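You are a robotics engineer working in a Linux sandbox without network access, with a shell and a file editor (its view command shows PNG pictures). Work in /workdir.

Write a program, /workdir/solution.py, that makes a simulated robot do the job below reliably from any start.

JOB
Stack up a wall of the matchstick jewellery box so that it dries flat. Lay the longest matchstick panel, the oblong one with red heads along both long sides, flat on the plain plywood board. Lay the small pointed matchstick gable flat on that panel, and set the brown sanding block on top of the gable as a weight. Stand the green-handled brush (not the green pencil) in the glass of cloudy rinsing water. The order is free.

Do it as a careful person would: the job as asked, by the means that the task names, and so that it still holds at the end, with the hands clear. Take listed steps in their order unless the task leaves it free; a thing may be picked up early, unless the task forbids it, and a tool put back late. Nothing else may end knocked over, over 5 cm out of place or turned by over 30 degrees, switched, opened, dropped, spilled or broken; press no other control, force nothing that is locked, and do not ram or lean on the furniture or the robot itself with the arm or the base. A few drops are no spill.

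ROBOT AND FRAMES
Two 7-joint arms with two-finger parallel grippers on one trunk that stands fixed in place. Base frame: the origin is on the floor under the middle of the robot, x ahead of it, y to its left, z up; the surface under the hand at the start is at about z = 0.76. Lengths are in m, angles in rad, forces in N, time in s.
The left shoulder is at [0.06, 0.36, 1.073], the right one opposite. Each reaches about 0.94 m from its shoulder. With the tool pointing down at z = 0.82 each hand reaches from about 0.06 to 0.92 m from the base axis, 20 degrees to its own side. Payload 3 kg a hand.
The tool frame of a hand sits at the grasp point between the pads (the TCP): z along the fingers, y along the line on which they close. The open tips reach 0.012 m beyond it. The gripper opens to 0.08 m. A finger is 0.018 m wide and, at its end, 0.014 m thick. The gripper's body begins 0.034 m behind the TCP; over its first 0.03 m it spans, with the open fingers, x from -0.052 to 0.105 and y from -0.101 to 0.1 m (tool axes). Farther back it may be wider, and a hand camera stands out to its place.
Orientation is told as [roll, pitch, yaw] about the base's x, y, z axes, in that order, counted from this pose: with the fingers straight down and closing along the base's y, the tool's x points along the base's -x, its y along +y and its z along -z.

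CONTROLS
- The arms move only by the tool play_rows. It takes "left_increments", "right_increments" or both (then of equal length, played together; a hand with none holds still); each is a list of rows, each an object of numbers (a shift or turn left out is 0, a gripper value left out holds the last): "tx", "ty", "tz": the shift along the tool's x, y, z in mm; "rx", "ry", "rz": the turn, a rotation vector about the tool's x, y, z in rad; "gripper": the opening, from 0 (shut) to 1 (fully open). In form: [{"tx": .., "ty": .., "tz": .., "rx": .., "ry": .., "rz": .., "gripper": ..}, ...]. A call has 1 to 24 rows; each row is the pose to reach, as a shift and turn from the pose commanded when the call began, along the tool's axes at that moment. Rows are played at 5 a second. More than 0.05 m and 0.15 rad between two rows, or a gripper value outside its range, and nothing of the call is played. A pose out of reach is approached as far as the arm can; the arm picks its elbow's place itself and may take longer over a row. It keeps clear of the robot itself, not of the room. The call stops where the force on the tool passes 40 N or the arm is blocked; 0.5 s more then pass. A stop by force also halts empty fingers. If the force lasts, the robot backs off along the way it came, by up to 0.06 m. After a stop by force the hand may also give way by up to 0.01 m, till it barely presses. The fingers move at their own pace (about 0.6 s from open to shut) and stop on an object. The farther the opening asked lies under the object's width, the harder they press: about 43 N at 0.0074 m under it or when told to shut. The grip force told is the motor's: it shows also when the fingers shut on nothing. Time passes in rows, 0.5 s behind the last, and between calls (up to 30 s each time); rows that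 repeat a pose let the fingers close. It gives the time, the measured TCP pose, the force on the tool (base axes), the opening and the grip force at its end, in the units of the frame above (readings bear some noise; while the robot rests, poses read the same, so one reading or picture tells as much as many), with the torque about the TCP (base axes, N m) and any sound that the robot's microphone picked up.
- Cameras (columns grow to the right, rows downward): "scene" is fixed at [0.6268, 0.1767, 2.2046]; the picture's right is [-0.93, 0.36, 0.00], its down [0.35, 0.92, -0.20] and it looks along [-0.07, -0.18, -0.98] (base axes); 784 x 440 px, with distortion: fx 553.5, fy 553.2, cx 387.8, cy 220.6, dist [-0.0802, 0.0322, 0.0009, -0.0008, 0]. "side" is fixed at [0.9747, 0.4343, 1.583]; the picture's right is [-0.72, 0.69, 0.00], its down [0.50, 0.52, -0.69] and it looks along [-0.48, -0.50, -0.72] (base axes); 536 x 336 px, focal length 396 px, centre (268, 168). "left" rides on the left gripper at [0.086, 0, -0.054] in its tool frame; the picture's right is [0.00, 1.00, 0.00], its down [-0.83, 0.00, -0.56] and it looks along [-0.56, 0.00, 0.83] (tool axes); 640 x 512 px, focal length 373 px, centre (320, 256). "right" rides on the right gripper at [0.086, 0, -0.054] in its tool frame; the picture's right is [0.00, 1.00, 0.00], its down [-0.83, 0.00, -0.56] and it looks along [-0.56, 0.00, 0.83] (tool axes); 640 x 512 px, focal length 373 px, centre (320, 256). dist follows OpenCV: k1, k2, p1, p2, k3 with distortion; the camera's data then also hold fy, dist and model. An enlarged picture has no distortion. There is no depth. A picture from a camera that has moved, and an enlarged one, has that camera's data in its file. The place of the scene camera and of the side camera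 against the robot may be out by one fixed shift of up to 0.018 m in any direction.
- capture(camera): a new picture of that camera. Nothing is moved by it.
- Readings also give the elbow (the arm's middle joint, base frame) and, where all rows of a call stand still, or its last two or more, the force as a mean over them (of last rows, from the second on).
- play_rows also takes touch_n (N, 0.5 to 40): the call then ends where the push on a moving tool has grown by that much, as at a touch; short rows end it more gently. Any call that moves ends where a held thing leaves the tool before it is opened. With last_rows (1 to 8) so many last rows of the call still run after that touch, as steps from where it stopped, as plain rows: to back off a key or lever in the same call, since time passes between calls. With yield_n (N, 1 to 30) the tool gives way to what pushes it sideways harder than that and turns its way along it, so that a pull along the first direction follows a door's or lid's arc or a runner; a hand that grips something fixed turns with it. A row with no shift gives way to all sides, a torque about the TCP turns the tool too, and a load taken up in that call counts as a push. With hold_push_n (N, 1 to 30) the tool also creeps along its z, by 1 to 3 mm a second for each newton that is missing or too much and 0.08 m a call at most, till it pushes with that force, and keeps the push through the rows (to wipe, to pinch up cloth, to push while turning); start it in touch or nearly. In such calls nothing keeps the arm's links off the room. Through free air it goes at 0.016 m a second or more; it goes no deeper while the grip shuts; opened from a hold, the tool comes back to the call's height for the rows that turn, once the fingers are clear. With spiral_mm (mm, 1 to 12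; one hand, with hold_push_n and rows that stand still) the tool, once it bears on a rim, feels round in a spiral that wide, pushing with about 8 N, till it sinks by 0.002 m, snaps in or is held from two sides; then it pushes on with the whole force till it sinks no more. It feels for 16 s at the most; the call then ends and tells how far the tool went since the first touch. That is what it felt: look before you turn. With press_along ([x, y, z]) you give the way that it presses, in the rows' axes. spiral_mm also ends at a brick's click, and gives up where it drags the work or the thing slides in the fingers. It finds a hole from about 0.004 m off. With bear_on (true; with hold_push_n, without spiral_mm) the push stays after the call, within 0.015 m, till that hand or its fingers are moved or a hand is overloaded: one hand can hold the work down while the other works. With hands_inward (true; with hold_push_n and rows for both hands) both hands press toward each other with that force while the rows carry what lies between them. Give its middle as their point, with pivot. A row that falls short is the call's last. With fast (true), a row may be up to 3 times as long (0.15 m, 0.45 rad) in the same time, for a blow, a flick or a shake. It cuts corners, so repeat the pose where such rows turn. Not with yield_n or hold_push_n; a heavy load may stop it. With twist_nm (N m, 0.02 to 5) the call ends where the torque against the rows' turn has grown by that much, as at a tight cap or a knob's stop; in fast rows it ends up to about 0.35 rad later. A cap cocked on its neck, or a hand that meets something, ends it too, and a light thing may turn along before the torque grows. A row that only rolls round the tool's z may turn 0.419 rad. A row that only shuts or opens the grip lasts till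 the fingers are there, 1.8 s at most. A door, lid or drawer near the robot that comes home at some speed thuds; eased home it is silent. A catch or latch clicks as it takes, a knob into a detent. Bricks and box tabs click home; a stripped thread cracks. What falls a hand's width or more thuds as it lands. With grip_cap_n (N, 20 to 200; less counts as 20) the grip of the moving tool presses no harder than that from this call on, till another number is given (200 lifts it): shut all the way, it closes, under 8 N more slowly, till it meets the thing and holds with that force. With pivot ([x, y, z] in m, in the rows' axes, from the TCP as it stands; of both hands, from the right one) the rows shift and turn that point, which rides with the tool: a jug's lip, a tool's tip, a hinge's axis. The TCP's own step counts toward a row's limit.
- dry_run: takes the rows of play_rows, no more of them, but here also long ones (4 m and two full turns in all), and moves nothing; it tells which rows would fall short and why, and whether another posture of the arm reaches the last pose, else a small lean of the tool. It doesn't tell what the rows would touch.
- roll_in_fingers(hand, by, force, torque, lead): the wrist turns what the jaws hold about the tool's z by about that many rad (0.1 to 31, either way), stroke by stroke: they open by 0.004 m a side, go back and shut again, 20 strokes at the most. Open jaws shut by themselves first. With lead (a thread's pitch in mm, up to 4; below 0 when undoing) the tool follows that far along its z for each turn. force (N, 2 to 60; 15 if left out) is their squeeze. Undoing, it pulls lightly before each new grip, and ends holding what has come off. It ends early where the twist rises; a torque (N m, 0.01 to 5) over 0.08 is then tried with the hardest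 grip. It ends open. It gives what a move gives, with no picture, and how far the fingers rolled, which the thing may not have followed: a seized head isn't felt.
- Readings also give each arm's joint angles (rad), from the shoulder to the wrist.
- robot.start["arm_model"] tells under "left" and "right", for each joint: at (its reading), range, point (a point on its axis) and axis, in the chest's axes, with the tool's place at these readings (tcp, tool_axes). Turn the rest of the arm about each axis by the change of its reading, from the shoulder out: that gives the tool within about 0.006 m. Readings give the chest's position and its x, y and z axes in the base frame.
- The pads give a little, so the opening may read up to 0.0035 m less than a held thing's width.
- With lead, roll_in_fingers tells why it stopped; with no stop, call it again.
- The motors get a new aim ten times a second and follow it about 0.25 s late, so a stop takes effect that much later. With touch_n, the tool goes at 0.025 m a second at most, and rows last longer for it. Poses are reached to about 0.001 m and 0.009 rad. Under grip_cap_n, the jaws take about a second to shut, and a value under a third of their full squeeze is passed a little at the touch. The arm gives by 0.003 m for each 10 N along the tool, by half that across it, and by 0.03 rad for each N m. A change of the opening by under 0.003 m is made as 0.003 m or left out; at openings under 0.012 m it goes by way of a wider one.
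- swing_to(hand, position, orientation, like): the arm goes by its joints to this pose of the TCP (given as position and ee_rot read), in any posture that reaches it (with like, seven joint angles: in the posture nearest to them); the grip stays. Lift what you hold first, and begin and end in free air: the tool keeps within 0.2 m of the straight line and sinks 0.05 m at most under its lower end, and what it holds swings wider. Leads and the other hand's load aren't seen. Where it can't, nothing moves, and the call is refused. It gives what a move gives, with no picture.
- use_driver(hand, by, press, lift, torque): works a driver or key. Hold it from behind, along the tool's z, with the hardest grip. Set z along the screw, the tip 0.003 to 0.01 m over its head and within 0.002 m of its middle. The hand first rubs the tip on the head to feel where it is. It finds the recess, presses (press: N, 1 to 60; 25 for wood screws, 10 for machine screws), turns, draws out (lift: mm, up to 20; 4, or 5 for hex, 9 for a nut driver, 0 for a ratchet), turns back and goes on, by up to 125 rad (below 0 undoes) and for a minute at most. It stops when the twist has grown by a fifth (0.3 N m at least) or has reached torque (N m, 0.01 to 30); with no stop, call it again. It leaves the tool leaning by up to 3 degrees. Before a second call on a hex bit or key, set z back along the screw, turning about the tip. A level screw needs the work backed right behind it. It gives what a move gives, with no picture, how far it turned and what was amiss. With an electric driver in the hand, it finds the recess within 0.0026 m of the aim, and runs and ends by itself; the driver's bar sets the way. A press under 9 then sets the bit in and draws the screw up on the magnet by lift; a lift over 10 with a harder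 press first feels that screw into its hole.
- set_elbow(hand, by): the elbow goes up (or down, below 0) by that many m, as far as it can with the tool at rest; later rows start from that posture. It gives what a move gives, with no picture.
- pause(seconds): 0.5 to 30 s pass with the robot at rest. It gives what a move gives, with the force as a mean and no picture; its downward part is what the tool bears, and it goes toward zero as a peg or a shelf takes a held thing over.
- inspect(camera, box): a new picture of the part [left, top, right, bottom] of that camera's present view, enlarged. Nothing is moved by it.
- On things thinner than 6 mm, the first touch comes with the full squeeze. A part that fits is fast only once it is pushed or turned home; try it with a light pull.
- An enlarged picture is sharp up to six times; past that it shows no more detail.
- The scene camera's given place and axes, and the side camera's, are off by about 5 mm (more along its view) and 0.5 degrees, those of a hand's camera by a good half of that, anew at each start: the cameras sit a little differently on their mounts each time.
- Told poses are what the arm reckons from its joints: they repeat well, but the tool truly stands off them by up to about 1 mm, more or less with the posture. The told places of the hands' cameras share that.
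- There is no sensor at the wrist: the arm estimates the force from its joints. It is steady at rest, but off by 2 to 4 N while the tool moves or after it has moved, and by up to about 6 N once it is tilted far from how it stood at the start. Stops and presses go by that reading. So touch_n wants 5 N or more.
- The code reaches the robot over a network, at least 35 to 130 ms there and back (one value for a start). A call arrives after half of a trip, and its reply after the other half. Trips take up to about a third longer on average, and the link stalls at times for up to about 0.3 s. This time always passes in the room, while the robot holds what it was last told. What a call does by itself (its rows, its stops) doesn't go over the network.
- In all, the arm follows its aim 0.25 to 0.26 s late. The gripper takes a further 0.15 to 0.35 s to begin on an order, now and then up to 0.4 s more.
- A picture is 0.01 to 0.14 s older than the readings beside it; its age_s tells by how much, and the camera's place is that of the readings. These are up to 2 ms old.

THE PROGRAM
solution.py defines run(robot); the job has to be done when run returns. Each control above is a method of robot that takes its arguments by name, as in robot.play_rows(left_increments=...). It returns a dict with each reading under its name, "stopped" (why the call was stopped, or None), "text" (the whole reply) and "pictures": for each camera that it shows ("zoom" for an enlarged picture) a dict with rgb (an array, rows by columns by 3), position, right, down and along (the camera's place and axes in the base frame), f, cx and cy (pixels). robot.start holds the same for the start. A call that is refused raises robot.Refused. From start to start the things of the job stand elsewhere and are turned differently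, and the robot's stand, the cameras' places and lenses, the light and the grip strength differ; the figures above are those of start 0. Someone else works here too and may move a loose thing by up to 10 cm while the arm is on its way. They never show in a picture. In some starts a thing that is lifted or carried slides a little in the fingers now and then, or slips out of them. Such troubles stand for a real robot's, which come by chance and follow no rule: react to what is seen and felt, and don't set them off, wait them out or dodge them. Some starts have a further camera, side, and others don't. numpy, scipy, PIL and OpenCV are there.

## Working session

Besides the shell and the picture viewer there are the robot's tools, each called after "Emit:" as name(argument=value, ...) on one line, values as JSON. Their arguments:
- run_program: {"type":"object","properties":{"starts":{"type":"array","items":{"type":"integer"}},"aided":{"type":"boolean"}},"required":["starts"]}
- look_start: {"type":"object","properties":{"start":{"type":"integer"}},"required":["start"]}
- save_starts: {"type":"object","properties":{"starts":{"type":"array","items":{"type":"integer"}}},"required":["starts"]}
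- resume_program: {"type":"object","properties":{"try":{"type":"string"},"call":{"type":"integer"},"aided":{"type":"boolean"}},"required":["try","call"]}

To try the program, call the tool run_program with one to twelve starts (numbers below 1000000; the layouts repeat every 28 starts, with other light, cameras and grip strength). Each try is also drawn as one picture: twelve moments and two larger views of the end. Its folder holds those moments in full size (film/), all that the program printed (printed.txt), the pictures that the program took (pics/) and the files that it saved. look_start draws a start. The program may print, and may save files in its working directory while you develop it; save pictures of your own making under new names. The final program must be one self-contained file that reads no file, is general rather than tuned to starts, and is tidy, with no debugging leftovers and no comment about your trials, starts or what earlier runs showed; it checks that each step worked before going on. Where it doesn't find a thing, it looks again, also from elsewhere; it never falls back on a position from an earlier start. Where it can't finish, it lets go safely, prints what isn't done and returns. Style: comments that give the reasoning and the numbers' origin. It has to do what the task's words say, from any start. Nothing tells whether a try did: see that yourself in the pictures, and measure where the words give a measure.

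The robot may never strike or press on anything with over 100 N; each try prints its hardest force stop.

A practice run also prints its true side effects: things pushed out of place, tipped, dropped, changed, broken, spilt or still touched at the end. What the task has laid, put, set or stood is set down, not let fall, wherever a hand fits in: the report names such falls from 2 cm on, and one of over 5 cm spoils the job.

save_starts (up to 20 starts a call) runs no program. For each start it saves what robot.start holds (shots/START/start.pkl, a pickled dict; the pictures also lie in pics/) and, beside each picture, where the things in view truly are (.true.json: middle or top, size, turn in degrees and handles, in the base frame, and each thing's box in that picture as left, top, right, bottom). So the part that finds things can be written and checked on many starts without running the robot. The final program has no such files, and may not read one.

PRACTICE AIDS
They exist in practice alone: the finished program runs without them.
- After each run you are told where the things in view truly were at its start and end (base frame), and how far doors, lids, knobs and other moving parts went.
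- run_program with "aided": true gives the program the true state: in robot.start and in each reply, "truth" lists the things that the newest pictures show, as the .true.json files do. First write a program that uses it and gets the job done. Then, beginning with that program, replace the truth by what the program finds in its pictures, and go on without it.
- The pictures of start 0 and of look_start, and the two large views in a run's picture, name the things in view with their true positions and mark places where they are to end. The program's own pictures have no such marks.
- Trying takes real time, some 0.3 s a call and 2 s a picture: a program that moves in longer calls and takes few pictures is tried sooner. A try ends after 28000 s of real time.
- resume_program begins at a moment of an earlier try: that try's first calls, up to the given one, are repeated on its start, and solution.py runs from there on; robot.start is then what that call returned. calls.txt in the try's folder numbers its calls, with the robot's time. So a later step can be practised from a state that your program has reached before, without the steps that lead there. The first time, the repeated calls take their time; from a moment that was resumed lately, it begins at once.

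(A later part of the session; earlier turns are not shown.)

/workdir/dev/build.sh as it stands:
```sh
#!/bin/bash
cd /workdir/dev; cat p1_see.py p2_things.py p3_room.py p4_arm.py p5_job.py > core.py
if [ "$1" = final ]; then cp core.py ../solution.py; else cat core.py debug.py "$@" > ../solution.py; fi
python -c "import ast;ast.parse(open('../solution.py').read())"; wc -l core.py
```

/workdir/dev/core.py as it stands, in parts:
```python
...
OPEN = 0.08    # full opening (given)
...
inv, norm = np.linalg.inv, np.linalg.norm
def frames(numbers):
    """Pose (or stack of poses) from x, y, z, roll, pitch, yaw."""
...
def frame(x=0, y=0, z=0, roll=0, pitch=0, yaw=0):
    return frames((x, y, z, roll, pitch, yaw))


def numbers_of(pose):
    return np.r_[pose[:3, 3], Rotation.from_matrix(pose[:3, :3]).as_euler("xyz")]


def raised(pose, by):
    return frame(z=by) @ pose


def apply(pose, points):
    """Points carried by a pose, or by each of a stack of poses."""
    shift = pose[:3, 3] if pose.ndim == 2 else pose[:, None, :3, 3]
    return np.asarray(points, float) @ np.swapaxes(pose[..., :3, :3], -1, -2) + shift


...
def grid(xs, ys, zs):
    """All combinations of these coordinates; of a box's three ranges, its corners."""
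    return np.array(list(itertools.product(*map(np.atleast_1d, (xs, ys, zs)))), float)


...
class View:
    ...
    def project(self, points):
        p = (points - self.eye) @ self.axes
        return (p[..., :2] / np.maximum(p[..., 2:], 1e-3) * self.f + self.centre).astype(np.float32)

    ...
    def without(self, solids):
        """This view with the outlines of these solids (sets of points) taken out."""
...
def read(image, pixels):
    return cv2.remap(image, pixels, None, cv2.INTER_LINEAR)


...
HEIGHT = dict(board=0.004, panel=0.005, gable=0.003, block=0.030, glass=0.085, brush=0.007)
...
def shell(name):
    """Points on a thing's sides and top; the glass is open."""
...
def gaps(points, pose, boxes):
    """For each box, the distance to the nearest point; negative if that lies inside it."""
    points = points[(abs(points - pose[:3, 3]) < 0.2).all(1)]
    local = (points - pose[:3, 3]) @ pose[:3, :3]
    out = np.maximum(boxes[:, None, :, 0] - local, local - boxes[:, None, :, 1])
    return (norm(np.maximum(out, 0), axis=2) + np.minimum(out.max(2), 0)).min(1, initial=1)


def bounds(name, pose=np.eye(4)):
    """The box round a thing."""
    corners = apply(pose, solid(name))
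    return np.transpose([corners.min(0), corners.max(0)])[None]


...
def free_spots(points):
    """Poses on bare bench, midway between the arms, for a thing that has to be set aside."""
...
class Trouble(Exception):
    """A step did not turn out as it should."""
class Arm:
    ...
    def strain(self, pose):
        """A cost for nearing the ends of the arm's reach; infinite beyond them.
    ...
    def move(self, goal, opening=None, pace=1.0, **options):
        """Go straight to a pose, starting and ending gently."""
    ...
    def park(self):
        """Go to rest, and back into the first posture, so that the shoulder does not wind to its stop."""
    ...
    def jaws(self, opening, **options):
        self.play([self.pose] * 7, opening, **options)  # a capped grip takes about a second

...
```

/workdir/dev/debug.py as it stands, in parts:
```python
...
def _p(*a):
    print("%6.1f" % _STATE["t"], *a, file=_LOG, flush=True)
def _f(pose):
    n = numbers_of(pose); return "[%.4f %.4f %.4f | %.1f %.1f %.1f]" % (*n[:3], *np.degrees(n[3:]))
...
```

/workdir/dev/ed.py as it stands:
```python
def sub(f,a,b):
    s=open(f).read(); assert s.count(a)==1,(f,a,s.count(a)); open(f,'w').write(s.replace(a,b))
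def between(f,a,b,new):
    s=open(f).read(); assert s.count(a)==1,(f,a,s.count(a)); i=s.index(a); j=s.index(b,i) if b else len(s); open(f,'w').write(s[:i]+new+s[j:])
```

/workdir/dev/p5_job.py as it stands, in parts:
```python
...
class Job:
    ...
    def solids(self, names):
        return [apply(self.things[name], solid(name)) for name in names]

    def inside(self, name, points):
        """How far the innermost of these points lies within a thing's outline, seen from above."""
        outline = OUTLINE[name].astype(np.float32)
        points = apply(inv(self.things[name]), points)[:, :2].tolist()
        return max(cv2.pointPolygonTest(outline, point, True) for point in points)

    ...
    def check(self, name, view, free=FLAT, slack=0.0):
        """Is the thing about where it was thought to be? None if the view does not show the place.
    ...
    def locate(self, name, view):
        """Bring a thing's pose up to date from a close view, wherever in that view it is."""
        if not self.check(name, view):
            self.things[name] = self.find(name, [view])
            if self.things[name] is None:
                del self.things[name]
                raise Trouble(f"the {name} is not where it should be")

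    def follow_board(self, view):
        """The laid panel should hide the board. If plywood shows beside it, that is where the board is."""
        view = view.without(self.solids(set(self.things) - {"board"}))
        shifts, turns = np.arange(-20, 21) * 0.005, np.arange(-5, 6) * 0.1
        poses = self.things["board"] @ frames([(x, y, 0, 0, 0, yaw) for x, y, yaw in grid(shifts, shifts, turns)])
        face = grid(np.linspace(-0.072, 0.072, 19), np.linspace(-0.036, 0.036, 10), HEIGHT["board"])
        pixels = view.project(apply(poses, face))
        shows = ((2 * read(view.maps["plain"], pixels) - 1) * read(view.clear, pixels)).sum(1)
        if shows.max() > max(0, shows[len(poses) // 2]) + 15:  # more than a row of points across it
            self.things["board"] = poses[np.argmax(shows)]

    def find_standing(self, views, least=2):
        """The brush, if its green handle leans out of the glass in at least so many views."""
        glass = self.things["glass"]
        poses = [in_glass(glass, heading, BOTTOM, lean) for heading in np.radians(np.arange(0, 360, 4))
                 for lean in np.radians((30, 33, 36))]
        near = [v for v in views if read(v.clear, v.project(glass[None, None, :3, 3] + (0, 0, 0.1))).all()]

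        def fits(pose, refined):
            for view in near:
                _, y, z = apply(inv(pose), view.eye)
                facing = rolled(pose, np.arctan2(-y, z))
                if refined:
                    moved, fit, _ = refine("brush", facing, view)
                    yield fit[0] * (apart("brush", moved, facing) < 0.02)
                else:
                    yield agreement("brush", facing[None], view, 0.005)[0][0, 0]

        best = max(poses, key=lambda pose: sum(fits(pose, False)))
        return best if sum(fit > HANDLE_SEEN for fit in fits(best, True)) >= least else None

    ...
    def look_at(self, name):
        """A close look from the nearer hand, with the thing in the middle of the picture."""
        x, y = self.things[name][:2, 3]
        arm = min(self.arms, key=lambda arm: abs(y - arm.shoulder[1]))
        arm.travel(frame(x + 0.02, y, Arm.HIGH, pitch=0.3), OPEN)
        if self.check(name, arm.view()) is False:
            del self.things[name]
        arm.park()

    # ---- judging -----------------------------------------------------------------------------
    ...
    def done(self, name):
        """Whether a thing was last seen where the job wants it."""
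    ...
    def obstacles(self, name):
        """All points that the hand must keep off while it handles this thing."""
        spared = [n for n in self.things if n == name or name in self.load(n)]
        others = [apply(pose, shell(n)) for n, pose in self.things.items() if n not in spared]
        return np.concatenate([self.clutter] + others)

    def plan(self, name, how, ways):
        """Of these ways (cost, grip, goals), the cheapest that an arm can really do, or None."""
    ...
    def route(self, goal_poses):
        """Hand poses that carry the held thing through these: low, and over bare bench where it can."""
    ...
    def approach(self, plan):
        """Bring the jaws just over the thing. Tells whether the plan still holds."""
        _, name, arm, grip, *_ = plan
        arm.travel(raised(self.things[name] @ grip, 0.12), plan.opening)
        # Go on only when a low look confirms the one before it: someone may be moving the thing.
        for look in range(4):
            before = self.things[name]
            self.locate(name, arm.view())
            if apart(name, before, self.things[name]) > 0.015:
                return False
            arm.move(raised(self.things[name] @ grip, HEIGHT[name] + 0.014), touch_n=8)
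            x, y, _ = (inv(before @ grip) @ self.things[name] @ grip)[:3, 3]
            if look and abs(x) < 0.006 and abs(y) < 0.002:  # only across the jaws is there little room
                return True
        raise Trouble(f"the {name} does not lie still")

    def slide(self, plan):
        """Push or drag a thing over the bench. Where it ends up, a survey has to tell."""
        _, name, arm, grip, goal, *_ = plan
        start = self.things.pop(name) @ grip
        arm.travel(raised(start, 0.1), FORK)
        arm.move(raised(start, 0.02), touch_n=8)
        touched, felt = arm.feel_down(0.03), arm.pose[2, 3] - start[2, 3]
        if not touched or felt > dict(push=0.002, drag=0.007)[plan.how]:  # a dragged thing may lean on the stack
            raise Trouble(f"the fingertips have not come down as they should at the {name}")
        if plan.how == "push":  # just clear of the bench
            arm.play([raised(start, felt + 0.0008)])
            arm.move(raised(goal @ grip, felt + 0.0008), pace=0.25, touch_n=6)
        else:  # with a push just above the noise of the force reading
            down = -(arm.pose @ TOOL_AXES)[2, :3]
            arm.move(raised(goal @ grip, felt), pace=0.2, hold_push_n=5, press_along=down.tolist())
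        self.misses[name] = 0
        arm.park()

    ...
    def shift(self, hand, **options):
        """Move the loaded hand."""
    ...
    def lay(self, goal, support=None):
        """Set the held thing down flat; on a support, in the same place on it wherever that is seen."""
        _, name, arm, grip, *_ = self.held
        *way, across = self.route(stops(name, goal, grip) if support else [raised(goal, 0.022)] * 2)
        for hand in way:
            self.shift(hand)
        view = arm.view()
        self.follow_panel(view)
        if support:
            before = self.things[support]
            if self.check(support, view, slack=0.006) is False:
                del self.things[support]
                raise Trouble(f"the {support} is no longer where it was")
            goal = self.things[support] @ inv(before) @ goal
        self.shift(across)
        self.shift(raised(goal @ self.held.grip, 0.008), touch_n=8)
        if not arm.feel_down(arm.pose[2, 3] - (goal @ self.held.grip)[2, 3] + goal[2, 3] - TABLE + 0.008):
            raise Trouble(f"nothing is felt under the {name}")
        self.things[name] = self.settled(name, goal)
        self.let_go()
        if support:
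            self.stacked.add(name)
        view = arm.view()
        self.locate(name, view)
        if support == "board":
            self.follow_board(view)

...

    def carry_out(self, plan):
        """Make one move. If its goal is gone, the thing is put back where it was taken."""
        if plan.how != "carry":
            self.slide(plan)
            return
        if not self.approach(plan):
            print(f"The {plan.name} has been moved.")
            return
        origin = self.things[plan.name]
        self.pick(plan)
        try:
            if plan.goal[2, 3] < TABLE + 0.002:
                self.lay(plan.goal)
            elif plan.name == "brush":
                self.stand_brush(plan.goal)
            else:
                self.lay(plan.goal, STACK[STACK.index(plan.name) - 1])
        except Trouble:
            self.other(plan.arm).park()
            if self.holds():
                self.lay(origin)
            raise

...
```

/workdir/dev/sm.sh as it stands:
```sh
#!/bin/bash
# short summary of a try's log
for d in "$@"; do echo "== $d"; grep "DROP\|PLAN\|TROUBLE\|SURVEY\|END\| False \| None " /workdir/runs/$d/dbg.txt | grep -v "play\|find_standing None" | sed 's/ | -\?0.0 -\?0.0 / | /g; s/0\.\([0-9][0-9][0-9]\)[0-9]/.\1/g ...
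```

Emit:
resume_program(try="025_start40", call=170, aided=true)

```text
start 40: the program ran to its end; ended at 964 s after 281 calls; force stops 0; side effects: none; picture: runs/026_start40/film.png
truly, at the start (base frame, m): long matchstick panel middle [0.752, 0.098, 0.763], turned 107.0 degrees; plywood base middle [0.412, -0.107, 0.762], turned 49.0 degrees; matchstick gable middle [0.742, -0.126, 0.762], turned -74.0 degrees; sanding block middle [0.494, 0.351, 0.775], turned -100.0 degrees; glue brush middle [0.711, -0.226, 0.764], turned 173.0 degrees; water glass top [0.425, -0.37, 0.769], turned 35.0 degrees; match middle [0.616, 0.301, 0.761], turned -66.0 degrees; match middle [0.63, 0.29, 0.761], turned -71.0 degrees; match middle [0.626, 0.306, 0.764], turned 33.0 degrees; match middle [0.656, 0.274, 0.761], turned -43.0 degrees; match middle [0.636, 0.323, 0.764], turned 7.0 degrees; match middle [0.636, 0.319, 0.761], turned 113.0 degrees; match middle [0.621, 0.336, 0.761], turned -92.0 degrees; match middle [0.674, 0.29, 0.761], turned 106.0 degrees; match middle [0.633, 0.351, 0.761], turned -79.0 degrees; match middle [0.678, 0.297, 0.764], turned 84.0 degrees
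truly, at the end (base frame, m): long matchstick panel middle [0.413, -0.109, 0.767], turned 44.0 degrees; plywood base middle [0.412, -0.107, 0.762], turned 50.0 degrees; matchstick gable middle [0.406, -0.111, 0.771], turned -83.0 degrees; sanding block middle [0.406, -0.106, 0.787], turned -41.0 degrees; glue brush middle [0.397, -0.373, 0.846], turned 3.0 degrees; water glass top [0.425, -0.37, 0.769], turned 35.0 degrees; spray bottle trigger middle [0.776, -0.657, 0.985], turned to -0.0 degrees (shut 0.0, open 20.0); rinsing glass middle [0.425, -0.37, 0.803], turned 35.0 degrees; matchbox middle [0.635, 0.53, 0.767], turned -96.0 degrees; green matchbox tray middle [0.635, 0.53, 0.764], slid to 0.0 (shut 0.0, open 0.04); matchbox middle [0.64, 0.615, 0.767], turned -87.0 degrees; purple matchbox tray middle [0.64, 0.615, 0.764], slid to 0.0 (shut 0.0, open 0.04); matchbox middle [0.645, 0.445, 0.767], turned 8.0 degrees; sponge middle [0.665, -0.675, 0.776]; blue matchbox tray middle [0.645, 0.445, 0.764], slid to 0.0 (shut 0.0, open 0.04)
truly, parts that move: spray bottle trigger turns from 0 (shut) to 20 (open) degrees: -0 at the start, -0 to -0 on the way, -0 at the end; green matchbox tray slides from 0 (shut) to 40 (open) mm: 0 at the start, 0 to 0 on the way, 0 at the end; purple matchbox tray slides from 0 (shut) to 40 (open) mm: 0 at the start, 0 to 0 on the way, 0 at the end; blue matchbox tray slides from 0 (shut) to 40 (open) mm: 0 at the start, 0 to 0 on the way, 0 at the end; desk fan vanes turns from 0 (shut) to 180 (open) degrees: 0 at the start, 0 to 0 on the way, 0 at the end; tweezer leg turns from 0 (shut) to 4 (open) degrees: -0 at the start, -0 to -0 on the way, -0 at the end; dial turns from 0 (shut) to 355 (open) degrees: 0 at the start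, 0 to 0 on the way, 0 at the end; lamp switch turns from -8 (shut) to 8 (open) degrees: 8 at the start, 8 to 8 on the way, 8 at the end
Trying again: the right arm does not get where it should.
The block has been moved.
Trying again: the left arm was stopped: stopped in row 6 (left hand): the held thing left the tool; the commanded pose is now the measured one.
Trying again: the left arm was stopped: stopped in row 6 (left hand): the held thing left the tool; the commanded pose is now the measured one.
All done.
```

```bash
cd /workdir/dev && ./sm.sh 026_start40; grep -n -A12 "PLAN gable drag" ../runs/026_start40/dbg.txt | cut -c1-330 | head -60
```

```text
== 026_start40
 345.1 SURVEY
 376.1   find board 0 None true [0.411, -0.107, 0.762] yaw 50 tilt 0
 391.2 PLAN gable carry 9.75 right grip [.000 .007 .012 | 180.0] goal [.406 -.112 .769 | -40.6]
 391.2 PLAN gable push None
 391.2 PLAN gable drag 9.32 right grip [.000 -.001 .018 | 0.0 28.6 96.2] goal [.536 -.172 .760 | -141.2]
 391.2 PLAN brush carry 0.73 right grip [-.070 .000 .012 | 0.0] goal [.396 -.370 .856 | 0.0 62.0 0.0]
 476.9 PLAN gable carry 9.75 right grip [.000 .007 .012 | 180.0] goal [.406 -.112 .769 | -40.6]
 476.9 PLAN gable push None
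 476.9 PLAN gable drag 9.32 right grip [.000 -.001 .018 | 0.0 28.6 96.2] goal [.536 -.172 .760 | -141.2]
 495.8 TROUBLE the right arm does not get where it should []
 505.1 SURVEY
 536.2 PLAN gable carry 7.66 left grip [.000 .007 .012 | 0.0] goal [.408 -.105 .769 | -160.6]
 536.2 PLAN gable push None
 536.2 PLAN gable drag 5.96 left grip [.008 .001 .015 | 8.1] goal [.542 -.065 .760 | -143.1]
 583.8 SURVEY
 614.8 PLAN gable carry 1.01 left grip [.000 .007 .012 | 0.0] goal [.408 -.105 .769 | -160.6]
 671.9 PLAN block carry 0.30 left grip [.000 .000 .020 | 180.0] goal [.407 -.106 .772 | 19.4]
 685.0   check block False [.477 .318 .760 | 80.0] d [-35.   10.5   0.    0.    0.    0. ] [0.69 0.   0.75] [1. 1. 1.] true [0.468, 0.264, 0.775] yaw 
 697.3 PLAN block carry 0.28 left grip [.000 .000 .020 | 180.0] goal [.407 -.106 .772 | 19.4]
 733.4 TROUBLE the left arm was stopped: stopped in row 6 (left hand): the held thing left the tool; the commanded pose is now the measured one []
 746.2 SURVEY
 777.5 PLAN block carry 0.84 left grip [.010 .000 .020 | 180.0] goal [.407 -.106 .772 | 19.4]
 815.5 TROUBLE the left arm was stopped: stopped in row 6 (left hand): the held thing left the tool; the commanded pose is now the measured one []
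 828.1 SURVEY
 859.2 PLAN block carry 0.94 right grip [.000 .000 .020 | 0.0] goal [.407 -.106 .772 | 139.4]
 919.4 SURVEY
 963.6 END cpu 82
23: 391.2 PLAN gable drag 9.32 right grip [0.0002 -0.0019 0.0183 | 0.0 28.6 96.2] goal [0.5369 -0.1722 0.7600 | 0.0 0.0 -141.2]
24- 391.2 PLAN brush carry 0.73 right grip [-0.0700 0.0000 0.0125 | 0.0 0.0 0.0] goal [0.3964 -0.3702 0.8562 | 0.0 62.0 0.0]
25- 405.9   picture 9 right [0.7793 -0.2339 0.8928 | -0.4 0.0 173.0] J [-0.2  0.8  0.5  1.4 -0.4  1.  -2.6]
26- 405.9   check brush True [0.7124 -0.2273 0.7600 | 0.0 0.0 173.4] d [-2.8  1.   0.   0.   0.   0.3] [1. 1. 1.] [1. 1. 1.] true [0.711, -0.226, 0.764] yaw 173 tilt 0
27- 410.9   picture 10 right [0.7819 -0.2357 0.7932 | 0.0 0.1 173.3] J [-0.1  1.   0.4  1.4 -0.4  0.9 -2.6]
28- 410.9   check brush True [0.7139 -0.2267 0.7600 | 0.0 0.0 173.4] d [-1.5 -0.8  0.   0.   0.  -0. ] [1. 1.] [1.   0.33] true [0.711, -0.226, 0.764] yaw 173 tilt 0
29- 415.6   play right [0.7834 -0.2344 0.7723 | 0.0 0.0 173.3] op 0.0199 0.0 [-0.9, 1.3, 0.9] {'touch_n': 5} stopped in row 13 (r
30- 418.9   play right [0.7835 -0.2345 0.7723 | -0.1 0.1 173.8] op 0.0038 31.2 [-0.8, 1.6, 0.5] {'grip_cap_n': 40} None
31- 418.9   picture 11 right [0.7835 -0.2345 0.7723 | -0.1 0.1 173.8] J [-0.1  1.   0.4  1.3 -0.5  0.9 -2.6]
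32- 418.9   check brush True [0.7121 -0.2270 0.7600 | 0.0 0.0 173.7] d [1.8 0.5 0.  0.  0.  0.3] [0.86 1.  ] [0.25 0.33] true [0.711, -0.226, 0.764] yaw 174 tilt 0
33- 418.9   grip [-0.0718 -0.0004 0.0123 | -0.1 0.1 0.1] HELD brush mid [73. -1. -8.] yaw 0 tilt 0 op 0.0038
34- 418.9   route [0.7835 -0.2345 0.8023 | -0.1 0.1 173.8] [0.5296 -0.1787 1.0164 | -0.0 31.1 87.0] [0.3542 -0.3707 1.0164 | 0.0 62.1 0.2]
35- 448.7   picture 12 left [0.4240 -0.0512 1.0615 | 0.3 -33.5 -90.1] J [ 0.2 -0.1  0.5  2.4  0.8  0.6 -1.4]
--
51: 476.9 PLAN gable drag 9.32 right grip [0.0002 -0.0019 0.0183 | 0.0 28.6 96.2] goal [0.5369 -0.1722 0.7600 | 0.0 0.0 -141.2]
52- 491.9   play right [0.4813 -0.1154 0.7837 | 0.0 28.4 -45.1] op 0.0126 0.1 [-1.7, -0.3, 0.6] {'touch_n': 5} stopped in row 10 (r
53- 495.8 TROUBLE the right arm does not get where it should []
54- 497.8   play right [0.5343 -0.1694 0.7749 | 0.0 29.1 -45.0] op 0.0126 0.1 [-4.4, 3.2, 6.4] {} None
55- 505.1 SURVEY
56- 506.3   picture 17 right [0.4500 -0.5599 1.1493 | -0.1 25.8 -0.1] J [-0.5 -0.1  0.1  2.  -0.2  1.7 -0.4]
57- 509.5   picture 18 right [0.6794 -0.4190 1.1500 | 0.3 17.4 0.4] J [-0.3  0.5  0.3  1.2 -0.1  1.8 -0. ]
58- 512.7   picture 19 right [0.6610 -0.1401 1.1501 | 0.1 14.1 -0.2] J [ 0.   0.5  0.4  1.2 -0.1  1.7  0.4]
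59- 515.2   picture 20 right [0.4801 -0.1404 1.1502 | -0.2 26.0 0.1] J [-0.   0.   0.4  1.8  0.2  1.7  0.4]
60- 522.0   picture 21 left [0.4499 0.5600 1.1501 | -0.2 25.8 -0.3] J [-0.7 -0.1  0.2  2.  -0.1  1.7 -0.4]
61- 525.2   picture 22 left [0.6808 0.4205 1.1494 | 0.4 17.3 0.5] J [-0.4  0.5  0.4  1.2 -0.2  1.8  0. ]
62- 528.4   picture 23 left [0.6587 0.1405 1.1505 | 0.0 14.1 -0.2] J [-0.   0.5  0.5  1.2 -0.1  1.7  0.4]
63- 531.0   picture 24 left [0.4806 0.1405 1.1502 | -0.1 25.7 -0.3] J [-0.1  0.   0.6  1.8  0.2  1.7  0.4]
--
72: 536.2 PLAN gable drag 5.96 left grip [0.0089 0.0013 0.0155 | 0.0 0.0 8.1] goal [0.5428 -0.0657 0.7600 | 0.0 0.0 -143.1]
73- 568.0   play left [0.4816 -0.1275 0.7748 | -0.1 -0.1 -134.7] op 0.0136 0.0 [0.6, -1.6, 1.5] {'touch_n': 5} stopped in row 14 (l
74- 583.8 SURVEY
75- 585.0   picture 25 right [0.4500 -0.5597 1.1495 | 0.1 25.5 0.3] J [-0.5 -0.1  0.1  2.  -0.2  1.7 -0.4]
76- 588.2   picture 26 right [0.6804 -0.4203 1.1489 | -0.4 17.3 -0.2] J [-0.3  0.5  0.3  1.2 -0.1  1.8 -0. ]
77- 591.4   picture 27 right [0.6607 -0.1396 1.1522 | 0.3 14.5 -0.1] J [ 0.1  0.5  0.4  1.2 -0.1  1.7  0.4]
78- 594.0   picture 28 right [0.4795 -0.1404 1.1493 | 0.1 25.6 0.1] J [-0.  -0.   0.4  1.8  0.2  1.7  0.4]
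79- 600.6   picture 29 left [0.4499 0.5600 1.1501 | 0.0 25.7 0.0] J [-0.7 -0.1  0.2  2.  -0.1  1.7 -0.4]
80- 603.8   picture 30 left [0.6804 0.4203 1.1486 | 0.2 17.5 -0.0] J [-0.4  0.5  0.4  1.2 -0.2  1.8  0. ]
81- 607.0   picture 31 left [0.6605 0.1400 1.1508 | -0.1 14.3 0.0] J [-0.   0.5  0.5  1.2 -0.1  1.7  0.5]
82- 609.6   picture 32 left [0.4798 0.1399 1.1499 | -0.2 25.6 0.1] J [-0.2 -0.   0.6  1.8  0.2  1.7  0.4]
83- 614.8   check glass True [0.4238 -0.3697 0.7600 | 0.0 0.0 0.0] d [-1.   0.5  0.   0.   0.   0. ] [0.62 0.87 0.82] [1. 1. 1.] true [0.425, -0.37, 0.803] yaw 35 tilt 0
84- 614.8   find_standing [0.3945 -0.3724 0.8438 | 0.0 54.0 4.0] true [0.397, -0.373, 0.846] yaw 3 tilt 56
```

```bash
cd /workdir/dev && python - <<'EOF'
from ed import sub
sub('p5_job.py',"pace=0.2, hold_push_n=5","pace=0.15, hold_push_n=5")
EOF
cat > drop2.py <<'EOF'

# ---- practice-only: let each thing go once beside its goal; the board is believed elsewhere once
_dropped = set()
_lay = Job.lay
def _lay2(job, goal, support=None):
    name, arm = job.held.name, job.held.arm
    if support and name not in _dropped:
        _dropped.add(name)
        base = job.things["board"]
        rng = np.random.default_rng(int(abs(base[0, 3]) * 1000) + len(name) + ord(name[0]))
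        for _ in range(50):
            yaw = numbers_of(goal)[5] + rng.uniform(-.5, .5) + rng.choice((0, 0, np.pi / 2))
            a = rng.uniform(0, 2 * np.pi)
            to = None
            for d in np.arange(0.03, 0.2, 0.002):
                to = frame(*apply(base, (d * np.cos(a), d * np.sin(a), 0))[:2], goal[2, 3], yaw=yaw)
                if job.inside("board", apply(to, shell(name))) < rng.uniform(-0.012, 0.002): break
            if to[0, 3] > 0.42 and np.isfinite(arm.strain(to @ job.held.grip)) and gaps(job.obstacles(name)[job.obstacles(name)[:, 2] > 0.775], to, bounds(name))[0] > 0.01: break
        _p("DROP", name, _f(inv(base) @ to))
        for hand in job.route([raised(to, 0.022)]): job.shift(hand)
        arm.jaws(OPEN); arm.jaws(0)
        raise Trouble("dropped on purpose")
    return _lay(job, goal, support)
Job.lay = _lay2
EOF
cat > hookd.py <<'EOF'


# ---- practice-only: the board is believed elsewhere once, mostly along its length
_n = collections.Counter()
_np = Job.next_plan
def _np2(job):
    if not _n["b"] and "board" in job.things:
        _n["b"] = 1
        rng = np.random.default_rng(int(abs(job.things["board"][1, 3]) * 1000))
        d = rng.uniform(0.02, 0.09) * rng.choice((-1, 1))
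        job.things["board"] = job.things["board"] @ frame(d, rng.uniform(-0.004, 0.004))
        _p("DROP board believed off by", d)
    return _np(job)
Job.next_plan = _np2
Job.undone = lambda job: [n for n in ["panel"] if not job.done(n)]
Job.next_plan = lambda job: (_np2(job) if not job.done("panel") else None)
EOF
./build.sh hookd.py
```

```text
1327 core.py
```

Emit:
run_program(starts=[42,43,44,45], aided=true)

```text
start 42: the program ran to its end; ended at 471 s after 261 calls; force stops 0; side effects: none; picture: runs/027_start42/film.png
truly, at the start (base frame, m): long matchstick panel middle [0.665, 0.096, 0.763], turned 101.0 degrees; plywood base middle [0.44, 0.107, 0.762], turned -116.0 degrees; matchstick gable middle [0.603, -0.089, 0.762], turned -148.0 degrees; sanding block middle [0.455, 0.372, 0.775], turned -43.0 degrees; glue brush middle [0.58, -0.172, 0.764], turned 9.0 degrees; water glass top [0.409, -0.35, 0.769], turned -54.0 degrees; spray bottle trigger middle [0.726, -0.607, 0.985], turned to -0.0 degrees (shut 0.0, open 20.0); paint brush middle [0.646, -0.343, 0.765], turned 7.0 degrees; varnish brush middle [0.652, -0.294, 0.766], turned -4.0 degrees; varnish jar lid middle [0.775, -0.435, 0.807], turned -110.0 degrees; rinsing glass middle [0.409, -0.35, 0.803], turned -54.0 degrees; varnish jar middle [0.775, -0.435, 0.785], turned -110.0 degrees; red paint jar lid middle [0.765, -0.515, 0.803], turned -115.0 degrees; match middle [0.606, 0.324, 0.761], turned -43.0 degrees; tweezers middle [0.682, 0.313, 0.764], turned 93.0 degrees; match middle [0.58, 0.34, 0.761], turned -71.0 degrees
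truly, at the end (base frame, m): long matchstick panel middle [0.416, 0.053, 0.767], turned 57.0 degrees; plywood base middle [0.441, 0.109, 0.762], turned -117.0 degrees; matchstick gable middle [0.603, -0.089, 0.762], turned -148.0 degrees; sanding block middle [0.455, 0.372, 0.775], turned -43.0 degrees; glue brush middle [0.381, -0.348, 0.846], turned -1.0 degrees; water glass top [0.409, -0.35, 0.769], turned -54.0 degrees; spray bottle trigger middle [0.726, -0.607, 0.985], turned to -0.0 degrees (shut 0.0, open 20.0); matchbox middle [0.585, 0.58, 0.767], turned -96.0 degrees; green matchbox tray middle [0.585, 0.58, 0.764], slid to 0.0 (shut 0.0, open 0.04); sponge middle [0.615, -0.625, 0.776]; matchbox middle [0.595, 0.495, 0.767], turned 8.0 degrees; blue matchbox tray middle [0.595, 0.495, 0.764], slid to 0.0 (shut 0.0, open 0.04); rinsing glass middle [0.409, -0.35, 0.803], turned -54.0 degrees; matchbox middle [0.59, 0.665, 0.767], turned -87.0 degrees; purple matchbox tray middle [0.59, 0.665, 0.764], slid to 0.0 (shut 0.0, open 0.04); spray bottle middle [0.75, -0.635, 0.895], turned -50.0 degrees
truly, parts that move: spray bottle trigger turns from 0 (shut) to 20 (open) degrees: -0 at the start, -0 to -0 on the way, -0 at the end; tweezer leg turns from 0 (shut) to 4 (open) degrees: -0 at the start, -0 to -0 on the way, -0 at the end; purple matchbox tray slides from 0 (shut) to 40 (open) mm: 0 at the start, 0 to 0 on the way, 0 at the end; desk fan vanes turns from 0 (shut) to 180 (open) degrees: 0 at the start, 0 to 0 on the way, 0 at the end; blue matchbox tray slides from 0 (shut) to 40 (open) mm: 0 at the start, 0 to 0 on the way, 0 at the end; press wheel turns from 0 (shut) to 1440 (open) degrees: 0 at the start, 0 to 0 on the way, 0 at the end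; green matchbox tray slides from 0 (shut) to 40 (open) mm: 0 at the start, 0 to 0 on the way, 0 at the end
Trying again: the board is no longer where it was.
Not done: the long panel is not on the board.

start 43: the program ran to its end; ended at 285 s after 140 calls; force stops 0; side effects: none; picture: runs/027_start43/film.png
truly, at the start (base frame, m): long matchstick panel middle [0.756, 0.073, 0.763], turned 166.0 degrees; plywood base middle [0.493, 0.089, 0.762], turned 27.0 degrees; matchstick gable middle [0.804, 0.182, 0.762], turned 143.0 degrees; sanding block middle [0.544, 0.349, 0.775], turned 107.0 degrees; glue brush middle [0.694, -0.232, 0.764], turned -164.0 degrees; water glass top [0.524, -0.283, 0.769], turned 144.0 degrees; rinsing glass middle [0.524, -0.283, 0.803], turned 144.0 degrees; varnish brush middle [0.702, -0.294, 0.766], turned -4.0 degrees; match middle [0.616, 0.351, 0.761], turned -66.0 degrees; match middle [0.63, 0.34, 0.761], turned -71.0 degrees; match middle [0.626, 0.356, 0.764], turned 33.0 degrees; paint brush middle [0.696, -0.343, 0.765], turned 7.0 degrees; match middle [0.656, 0.324, 0.761], turned -43.0 degrees; match middle [0.636, 0.369, 0.761], turned 113.0 degrees; match middle [0.636, 0.373, 0.764], turned 7.0 degrees; match middle [0.621, 0.386, 0.761], turned -92.0 degrees
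truly, at the end (base frame, m): long matchstick panel middle [0.493, 0.091, 0.767], turned -159.0 degrees; plywood base middle [0.493, 0.089, 0.762], turned 27.0 degrees; matchstick gable middle [0.804, 0.182, 0.762], turned 143.0 degrees; sanding block middle [0.544, 0.349, 0.775], turned 107.0 degrees; glue brush middle [0.694, -0.232, 0.764], turned -164.0 degrees; water glass top [0.524, -0.283, 0.769], turned 144.0 degrees; spray bottle trigger middle [0.776, -0.607, 0.985], turned to -0.0 degrees (shut 0.0, open 20.0); matchbox middle [0.635, 0.58, 0.767], turned -96.0 degrees; green matchbox tray middle [0.635, 0.58, 0.764], slid to 0.0 (shut 0.0, open 0.04); matchbox middle [0.645, 0.495, 0.767], turned 8.0 degrees; sponge middle [0.665, -0.625, 0.776]; blue matchbox tray middle [0.645, 0.495, 0.764], slid to 0.0 (shut 0.0, open 0.04); match middle [0.616, 0.426, 0.761], turned -88.0 degrees; match middle [0.635, 0.424, 0.764], turned 65.0 degrees
truly, parts that move: spray bottle trigger turns from 0 (shut) to 20 (open) degrees: -0 at the start, -0 to -0 on the way, -0 at the end; blue matchbox tray slides from 0 (shut) to 40 (open) mm: 0 at the start, 0 to 0 on the way, 0 at the end; desk fan vanes turns from 0 (shut) to 180 (open) degrees: 0 at the start, 0 to 0 on the way, 0 at the end; purple matchbox tray slides from 0 (shut) to 40 (open) mm: 0 at the start, 0 to 0 on the way, 0 at the end; tweezer leg turns from 0 (shut) to 4 (open) degrees: -0 at the start, -0 to -0 on the way, -0 at the end; green matchbox tray slides from 0 (shut) to 40 (open) mm: 0 at the start, 0 to 0 on the way, 0 at the end; lamp switch turns from -8 (shut) to 8 (open) degrees: 8 at the start, 8 to 8 on the way, 8 at the end
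Trying again: the board is no longer where it was.
All done.

start 44: the program ran to its end; ended at 193 s after 101 calls; force stops 0; side effects: none; picture: runs/027_start44/film.png
truly, at the start (base frame, m): long matchstick panel middle [0.752, 0.067, 0.763], turned 156.0 degrees; plywood base middle [0.559, 0.087, 0.762], turned 128.0 degrees; matchstick gable middle [0.79, -0.135, 0.762], turned -99.0 degrees; sanding block middle [0.418, 0.109, 0.775], turned 82.0 degrees; glue brush middle [0.629, -0.192, 0.764], turned 1.0 degrees; water glass top [0.436, -0.155, 0.769], turned -179.0 degrees; match middle [0.616, 0.351, 0.761], turned -66.0 degrees; match middle [0.63, 0.34, 0.761], turned -71.0 degrees; match middle [0.626, 0.356, 0.764], turned 33.0 degrees; match middle [0.656, 0.324, 0.761], turned -43.0 degrees; match middle [0.636, 0.368, 0.761], turned 113.0 degrees; match middle [0.636, 0.373, 0.764], turned 7.0 degrees; match middle [0.621, 0.386, 0.761], turned -92.0 degrees; match middle [0.674, 0.339, 0.761], turned 106.0 degrees; match middle [0.687, 0.324, 0.761], turned -114.0 degrees; match middle [0.678, 0.346, 0.764], turned 84.0 degrees
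truly, at the end (base frame, m): long matchstick panel middle [0.557, 0.089, 0.767], turned 122.0 degrees; plywood base middle [0.559, 0.087, 0.762], turned 128.0 degrees; matchstick gable middle [0.79, -0.135, 0.762], turned -99.0 degrees; sanding block middle [0.418, 0.109, 0.775], turned 82.0 degrees; glue brush middle [0.629, -0.192, 0.764], turned 1.0 degrees; water glass top [0.436, -0.155, 0.769], turned -179.0 degrees; spray bottle trigger middle [0.776, -0.607, 0.985], turned to -0.0 degrees (shut 0.0, open 20.0); matchbox middle [0.635, 0.58, 0.767], turned -96.0 degrees; green matchbox tray middle [0.635, 0.58, 0.764], slid to 0.0 (shut 0.0, open 0.04); matchbox middle [0.645, 0.495, 0.767], turned 8.0 degrees; sponge middle [0.665, -0.625, 0.776]; blue matchbox tray middle [0.645, 0.495, 0.764], slid to 0.0 (shut 0.0, open 0.04); matchbox middle [0.64, 0.665, 0.767], turned -87.0 degrees; purple matchbox tray middle [0.64, 0.665, 0.764], slid to 0.0 (shut 0.0, open 0.04); match middle [0.616, 0.426, 0.761], turned -88.0 degrees; match middle [0.635, 0.424, 0.764], turned 64.0 degrees
truly, parts that move: spray bottle trigger turns from 0 (shut) to 20 (open) degrees: -0 at the start, -0 to -0 on the way, -0 at the end; green matchbox tray slides from 0 (shut) to 40 (open) mm: 0 at the start, 0 to 0 on the way, 0 at the end; blue matchbox tray slides from 0 (shut) to 40 (open) mm: 0 at the start, 0 to 0 on the way, 0 at the end; purple matchbox tray slides from 0 (shut) to 40 (open) mm: 0 at the start, 0 to 0 on the way, 0 at the end; desk fan vanes turns from 0 (shut) to 180 (open) degrees: 0 at the start, 0 to 0 on the way, 0 at the end; tweezer leg turns from 0 (shut) to 4 (open) degrees: -0 at the start, -0 to -0 on the way, -0 at the end; lamp switch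 turns from -8 (shut) to 8 (open) degrees: 8 at the start, 8 to 8 on the way, 8 at the end
All done.

start 45: the program ran to its end; ended at 270 s after 134 calls; force stops 0; side effects: none; picture: runs/027_start45/film.png
truly, at the start (base frame, m): long matchstick panel middle [0.772, 0.137, 0.763], turned -30.0 degrees; plywood base middle [0.455, 0.068, 0.762], turned 117.0 degrees; matchstick gable middle [0.785, -0.054, 0.762], turned 124.0 degrees; sanding block middle [0.512, 0.459, 0.775], turned -10.0 degrees; glue brush middle [0.666, -0.222, 0.764], turned -19.0 degrees; water glass top [0.406, -0.183, 0.769], turned -129.0 degrees; match middle [0.63, 0.34, 0.761], turned -71.0 degrees; match middle [0.616, 0.351, 0.761], turned -66.0 degrees; match middle [0.656, 0.324, 0.761], turned -43.0 degrees; match middle [0.626, 0.356, 0.764], turned 33.0 degrees; match middle [0.636, 0.368, 0.761], turned 113.0 degrees; match middle [0.687, 0.324, 0.761], turned -114.0 degrees; match middle [0.636, 0.373, 0.764], turned 7.0 degrees; match middle [0.674, 0.339, 0.761], turned 106.0 degrees; match middle [0.678, 0.346, 0.764], turned 84.0 degrees; match middle [0.621, 0.386, 0.761], turned -92.0 degrees
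truly, at the end (base frame, m): long matchstick panel middle [0.452, 0.067, 0.767], turned -69.0 degrees; plywood base middle [0.455, 0.068, 0.762], turned 117.0 degrees; matchstick gable middle [0.785, -0.054, 0.762], turned 124.0 degrees; sanding block middle [0.512, 0.459, 0.775], turned -10.0 degrees; glue brush middle [0.666, -0.222, 0.764], turned -19.0 degrees; water glass top [0.406, -0.183, 0.769], turned -129.0 degrees; spray bottle trigger middle [0.776, -0.607, 0.985], turned to -0.0 degrees (shut 0.0, open 20.0); matchbox middle [0.635, 0.58, 0.767], turned -96.0 degrees; green matchbox tray middle [0.635, 0.58, 0.764], slid to 0.0 (shut 0.0, open 0.04); matchbox middle [0.645, 0.495, 0.767], turned 8.0 degrees; sponge middle [0.665, -0.625, 0.776]; blue matchbox tray middle [0.645, 0.495, 0.764], slid to 0.0 (shut 0.0, open 0.04); matchbox middle [0.64, 0.665, 0.767], turned -87.0 degrees; purple matchbox tray middle [0.64, 0.665, 0.764], slid to 0.0 (shut 0.0, open 0.04); match middle [0.616, 0.426, 0.761], turned -88.0 degrees; match middle [0.635, 0.424, 0.764], turned 64.0 degrees
truly, parts that move: spray bottle trigger turns from 0 (shut) to 20 (open) degrees: -0 at the start, -0 to -0 on the way, -0 at the end; green matchbox tray slides from 0 (shut) to 40 (open) mm: 0 at the start, 0 to 0 on the way, 0 at the end; blue matchbox tray slides from 0 (shut) to 40 (open) mm: 0 at the start, 0 to 0 on the way, 0 at the end; purple matchbox tray slides from 0 (shut) to 40 (open) mm: 0 at the start, 0 to 0 on the way, 0 at the end; desk fan vanes turns from 0 (shut) to 180 (open) degrees: 0 at the start, 0 to 0 on the way, 0 at the end; tweezer leg turns from 0 (shut) to 4 (open) degrees: -0 at the start, -0 to -0 on the way, -0 at the end; lamp switch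 turns from -8 (shut) to 8 (open) degrees: 8 at the start, 8 to 8 on the way, 8 at the end; top right parts cabinet drawer slides from 0 (shut) to 109 (open) mm: 0 at the start, 0 to 0 on the way, 0 at the end
Trying again: the board is no longer where it was.
All done.
```

```bash
cd /workdir/dev && ./sm.sh 027_start42 027_start44; grep -n "board\|panel" ../runs/027_start42/dbg.txt | grep -v PLAN | cut -c1-215 | tail -32
```

```text
== 027_start42
   0.0 SURVEY
  63.5 DROP board believed off by .0659751435801804
  63.5 PLAN panel carry 0.16 right grip [-.020 .000 .012 | 0.0] goal [.468 .165 .764 | 63.7]
 111.8 PLAN panel carry 0.17 right grip [-.020 .000 .012 | 0.0] goal [.451 .131 .764 | 64.4]
 155.0 PLAN panel carry 0.18 left grip [.020 .000 .012 | 180.0] goal [.410 .045 .764 | 64.4]
 204.1 PLAN panel carry 0.16 right grip [-.020 .000 .012 | 0.0] goal [.429 .080 .764 | 63.7]
 227.5   check board False [.435 .081 .760 | 63.7] d [ 4. -4.  0.  0.  0. -0.] [0. 0. 0.] [0.12 0.5  0.12] true [0.441, 0.108, 0.762] yaw -117 tilt 0
 227.5 TROUBLE the board is no longer where it was []
 251.2 SURVEY
 281.3   find board 0 None true [0.441, 0.109, 0.762] yaw -117 tilt 0
 325.1   find board 0 None true [0.441, 0.109, 0.762] yaw -117 tilt 0
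 337.1 PLAN brush carry 0.39 right grip [-.050 .000 .012 | 0.0] goal [.381 -.348 .856 | 0.0 62.0 0.0]
 394.8 SURVEY
 430.5   find board 0 None true [0.441, 0.109, 0.762] yaw -117 tilt 0
 471.0   find board 0 None true [0.441, 0.109, 0.762] yaw -117 tilt 0
 471.0 END cpu 35
== 027_start44
   0.0 SURVEY
  69.1 DROP board believed off by -.05952950129072397
  69.1 PLAN panel carry 0.17 left grip [.020 .000 .012 | 180.0] goal [.597 .041 .764 | 127.7]
 112.3 PLAN panel carry 0.11 left grip [.020 .000 .012 | 180.0] goal [.556 .089 .764 | 127.3]
 142.4 SURVEY
 193.2 END cpu 19
57: 135.0   check board True [0.4508 0.1274 0.7600 | 0.0 0.0 64.4] d [-4. -1.  0.  0.  0. -0.] [1. 0. 1.] [0.25 0.   0.25] true [0.441, 0.107, 0.762] yaw -116 tilt 0
61: 144.2   check panel True [0.4522 0.1326 0.7640 | 0.0 0.0 63.8] d [ 1.2  0.   0.   0.   0.  -0.6] [1. 1. 1.] [1. 1. 1.] true [0.453, 0.131, 0.767] yaw 64 tilt 0
64: 164.3   check panel True [0.4530 0.1330 0.7640 | 0.0 0.0 64.6] d [ 0.7 -0.5  0.   0.   0.   0.8] [1. 1. 1.] [1. 1. 1.] true [0.453, 0.131, 0.767] yaw 64 tilt 0
66: 169.3   check panel True [0.4534 0.1328 0.7640 | 0.0 0.0 65.2] d [ 0.  -0.5  0.   0.   0.   0.6] [1.   1.   0.83] [1. 1. 1.] true [0.453, 0.131, 0.767] yaw 64 tilt 0
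71: 178.3   check panel True [0.4527 0.1331 0.7640 | 0.0 0.0 65.0] d [ 0.   0.7  0.   0.   0.  -0.2] [1. 1. 1.] [0.71 1.   0.5 ] true [0.453, 0.131, 0.767] yaw 64 tilt 0
72: 178.3   grip [0.0207 -0.0006 0.0125 | 0.1 0.1 -179.8] HELD panel mid [22.  0. -9.] yaw -1 tilt 0 op 0.0742
75: 182.8    HELD panel mid [ 22.  -0. -10.] yaw -0 tilt 0 op 0.0742
76: 182.8   check panel True [0.4013 0.0273 0.7884 | 0.1 0.3 64.1] d [-0.  -0.3 -1.  -0.   0.4 -0.2] [1. 1. 1.] [0.69 1.   0.5 ] true [0.401, 0.026, 0.792] yaw 64 tilt 0
78: 182.8   check board True [0.4164 0.0532 0.7600 | 0.0 0.0 63.7] d [ 9.2 -2.   0.   0.   0.  -0.8] [1. 0. 1.] [0.25 0.   0.25] true [0.443, 0.107, 0.762] yaw -116 tilt 0
82: 192.2   check panel True [0.4162 0.0527 0.7640 | 0.0 0.0 62.7] d [-0.5  0.   0.   0.   0.  -1. ] [1.   1.   0.99] [1. 1. 1.] true [0.416, 0.052, 0.767] yaw 63 tilt 0
85: 212.2   check panel True [0.4145 0.0539 0.7640 | 0.0 0.0 63.9] d [0.3 2.  0.  0.  0.  1.2] [1.   1.   0.96] [1. 1. 1.] true [0.416, 0.052, 0.767] yaw 63 tilt 0
87: 217.2   check panel True [0.4150 0.0525 0.7640 | 0.0 0.0 63.5] d [-1.  -1.   0.   0.   0.  -0.4] [1.   1.   0.87] [1. 1. 1.] true [0.416, 0.052, 0.767] yaw 63 tilt 0
90: 223.8   check panel True [0.4152 0.0524 0.7640 | 0.0 0.0 64.2] d [ 0.  -0.2  0.   0.   0.   0.8] [1. 1. 1.] [0.72 1.   0.5 ] true [0.417, 0.052, 0.767] yaw 63 tilt 0
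91: 223.8   grip [-0.0192 -0.0007 0.0125 | 0.4 0.3 -0.8] HELD panel mid [20. -1. -9.] yaw -0 tilt 0 op 0.0752
94: 227.5    HELD panel mid [ 20.  -1. -10.] yaw 0 tilt 0 op 0.0752
95: 227.5   check panel True [0.4387 0.0981 0.7883 | -0.0 0.1 63.8] d [-0.  -0.2 -1.  -0.   0.4  0. ] [1. 1. 1.] [0.75 1.   0.5 ] true [0.44, 0.098, 0.792] yaw 63 tilt 0
97: 227.5   check board False [0.4351 0.0819 0.7600 | 0.0 0.0 63.7] d [ 4. -4.  0.  0.  0. -0.] [0. 0. 0.] [0.12 0.5  0.12] true [0.441, 0.108, 0.762] yaw -117 tilt 0
98: 227.5 TROUBLE the board is no longer where it was []
101: 231.1    HELD panel mid [20. -1. -9.] yaw 0 tilt 0 op 0.0752
102: 231.1   check panel True [0.4156 0.0519 0.7892 | 0.1 0.6 63.6] d [-0.3 -0.5 -0.7 -0.   0.4 -0.2] [0.99 1.   1.  ] [0.71 1.   0.5 ] true [0.417, 0.052, 0.793] yaw 63 tilt 0
107: 240.0   check panel True [0.4150 0.0553 0.7600 | 0.0 0.0 62.3] d [ 2.5  1.3  0.   0.   0.  -1.2] [1.   1.   0.69 0.5 ] [1. 1. 1. 1.] true [0.416, 0.053, 0.767] yaw 62 tilt 0
123: 281.3   find panel 0.004 [0.4160 0.0562 0.7640 | 0.0 0.0 62.7] true [0.416, 0.053, 0.767] yaw 62 tilt 0
124: 281.3   find panel 0 [0.4160 0.0562 0.7640 | 0.0 0.0 62.7] true [0.416, 0.053, 0.767] yaw 62 tilt 0
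125: 281.3   find board 0 None true [0.441, 0.109, 0.762] yaw -117 tilt 0
141: 325.1   check panel True [0.4135 0.0524 0.7600 | 0.0 0.0 61.7] d [-4.5  0.5  0.   0.   0.  -1. ] [1.   1.   0.71 0.5 ] [1. 1. 1. 1.] true [0.416, 0.053, 0.767] yaw 62 tilt 0
142: 325.1   find board 0 None true [0.441, 0.109, 0.762] yaw -117 tilt 0
145: 337.1   undone ['panel'] clutter 114425 [array([0.001, 0.002, 0.004]), array([-0.001,  0.002,  0.002])]
184: 430.5   check panel True [0.4147 0.0515 0.7600 | 0.0 0.0 63.1] d [-4.8 -1.   0.   0.   0.   0.4] [0.98 1.   0.68 0.5 ] [1. 1. 1. 1.] true [0.416, 0.053, 0.767] yaw 62 tilt 0
185: 430.5   find board 0 None true [0.441, 0.109, 0.762] yaw -117 tilt 0
200: 471.0   check panel True [0.4147 0.0520 0.7600 | 0.0 0.0 63.1] d [-4.2 -0.7  0.   0.   0.   0.4] [0.92 1.   0.68 0.5 ] [1. 1. 1. 1.] true [0.416, 0.053, 0.767] yaw 62 tilt 0
201: 471.0   find board 0 None true [0.441, 0.109, 0.762] yaw -117 tilt 0
202: 471.0   undone ['panel'] clutter 111414 [array([0.001, 0.002, 0.004]), array([-0.001,  0.002,  0.002])]
```

```bash
cd /workdir/dev && cat > e15.py <<'EOF'
from ed import sub, between
f='p5_job.py'
between(f,"    def follow_board(self, view):","    def find_standing",'''    def follow_board(self, view):
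        """The laid panel should hide the board. If plywood shows beside it, that is where the board is."""
        view = view.without(self.solids(set(self.things) - {"board"}))
        shifts, turns = np.arange(-20, 21) * 0.005, np.arange(-5, 6) * 0.1  # it may be moved by 0.1 m (given)
        moves = np.array([(x, y, 0, 0, 0, yaw) for x, y, yaw in grid(shifts, shifts, turns)])
        poses = self.things["board"] @ frames(moves)
        face = grid(np.linspace(-0.072, 0.072, 19), np.linspace(-0.036, 0.036, 10), HEIGHT["board"])
        pixels = view.project(apply(poses, face))
        shows = ((2 * read(view.maps["plain"], pixels) - 1) * read(view.clear, pixels)).sum(1)
        if shows.max() > max(0, shows[len(poses) // 2]) + 15:  # more than one row of points across it
            self.things["board"] = poses[np.argmax(shows - 10 * norm(moves, axis=1))]  # in a tie, the nearest

''')
sub(f,'''        view = arm.view()
        self.locate(name, view)
        if support == "board":
            self.follow_board(view)
''','''        self.locate(name, arm.view())
        if support == "board":  # only from higher up does all the bench round the panel show
            arm.park()
            self.follow_board(self.look_at(name))
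''')
sub(f,'''        if self.check(name, arm.view()) is False:
            del self.things[name]
        arm.park()
''','''        view = arm.view()
        arm.park()
        if self.check(name, view) is False:
            del self.things[name]
            raise Trouble(f"the {name} is not where it should be")
        return view
''')
sub(f,'''    def carry_out(self, plan):
        """Make one move. If its goal is gone, the thing is put back where it was taken."""
''','''    def refuge(self, plan):
        """Where to put a thing if its goal is gone: back in its place, unless it would hide the board."""
        pose = self.things[plan.name]
        if "board" not in self.things or self.inside("board", apply(pose, shell(plan.name))) < 0:
            return pose
        spots = free_spots(self.obstacles(None))
        return min(spots, key=lambda spot: spot[0] + plan.arm.strain(spot[1] @ plan.grip))[1]

    def carry_out(self, plan):
''')
sub(f,"        origin = self.things[plan.name]\n","        refuge = self.refuge(plan)\n")
sub(f,"self.lay(origin)","self.lay(refuge)")
EOF
python e15.py; grep -n "look_at" p5_job.py
```

```text
159:                self.look_at(name)
182:    def look_at(self, name):
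445:            self.follow_board(self.look_at(name))
```

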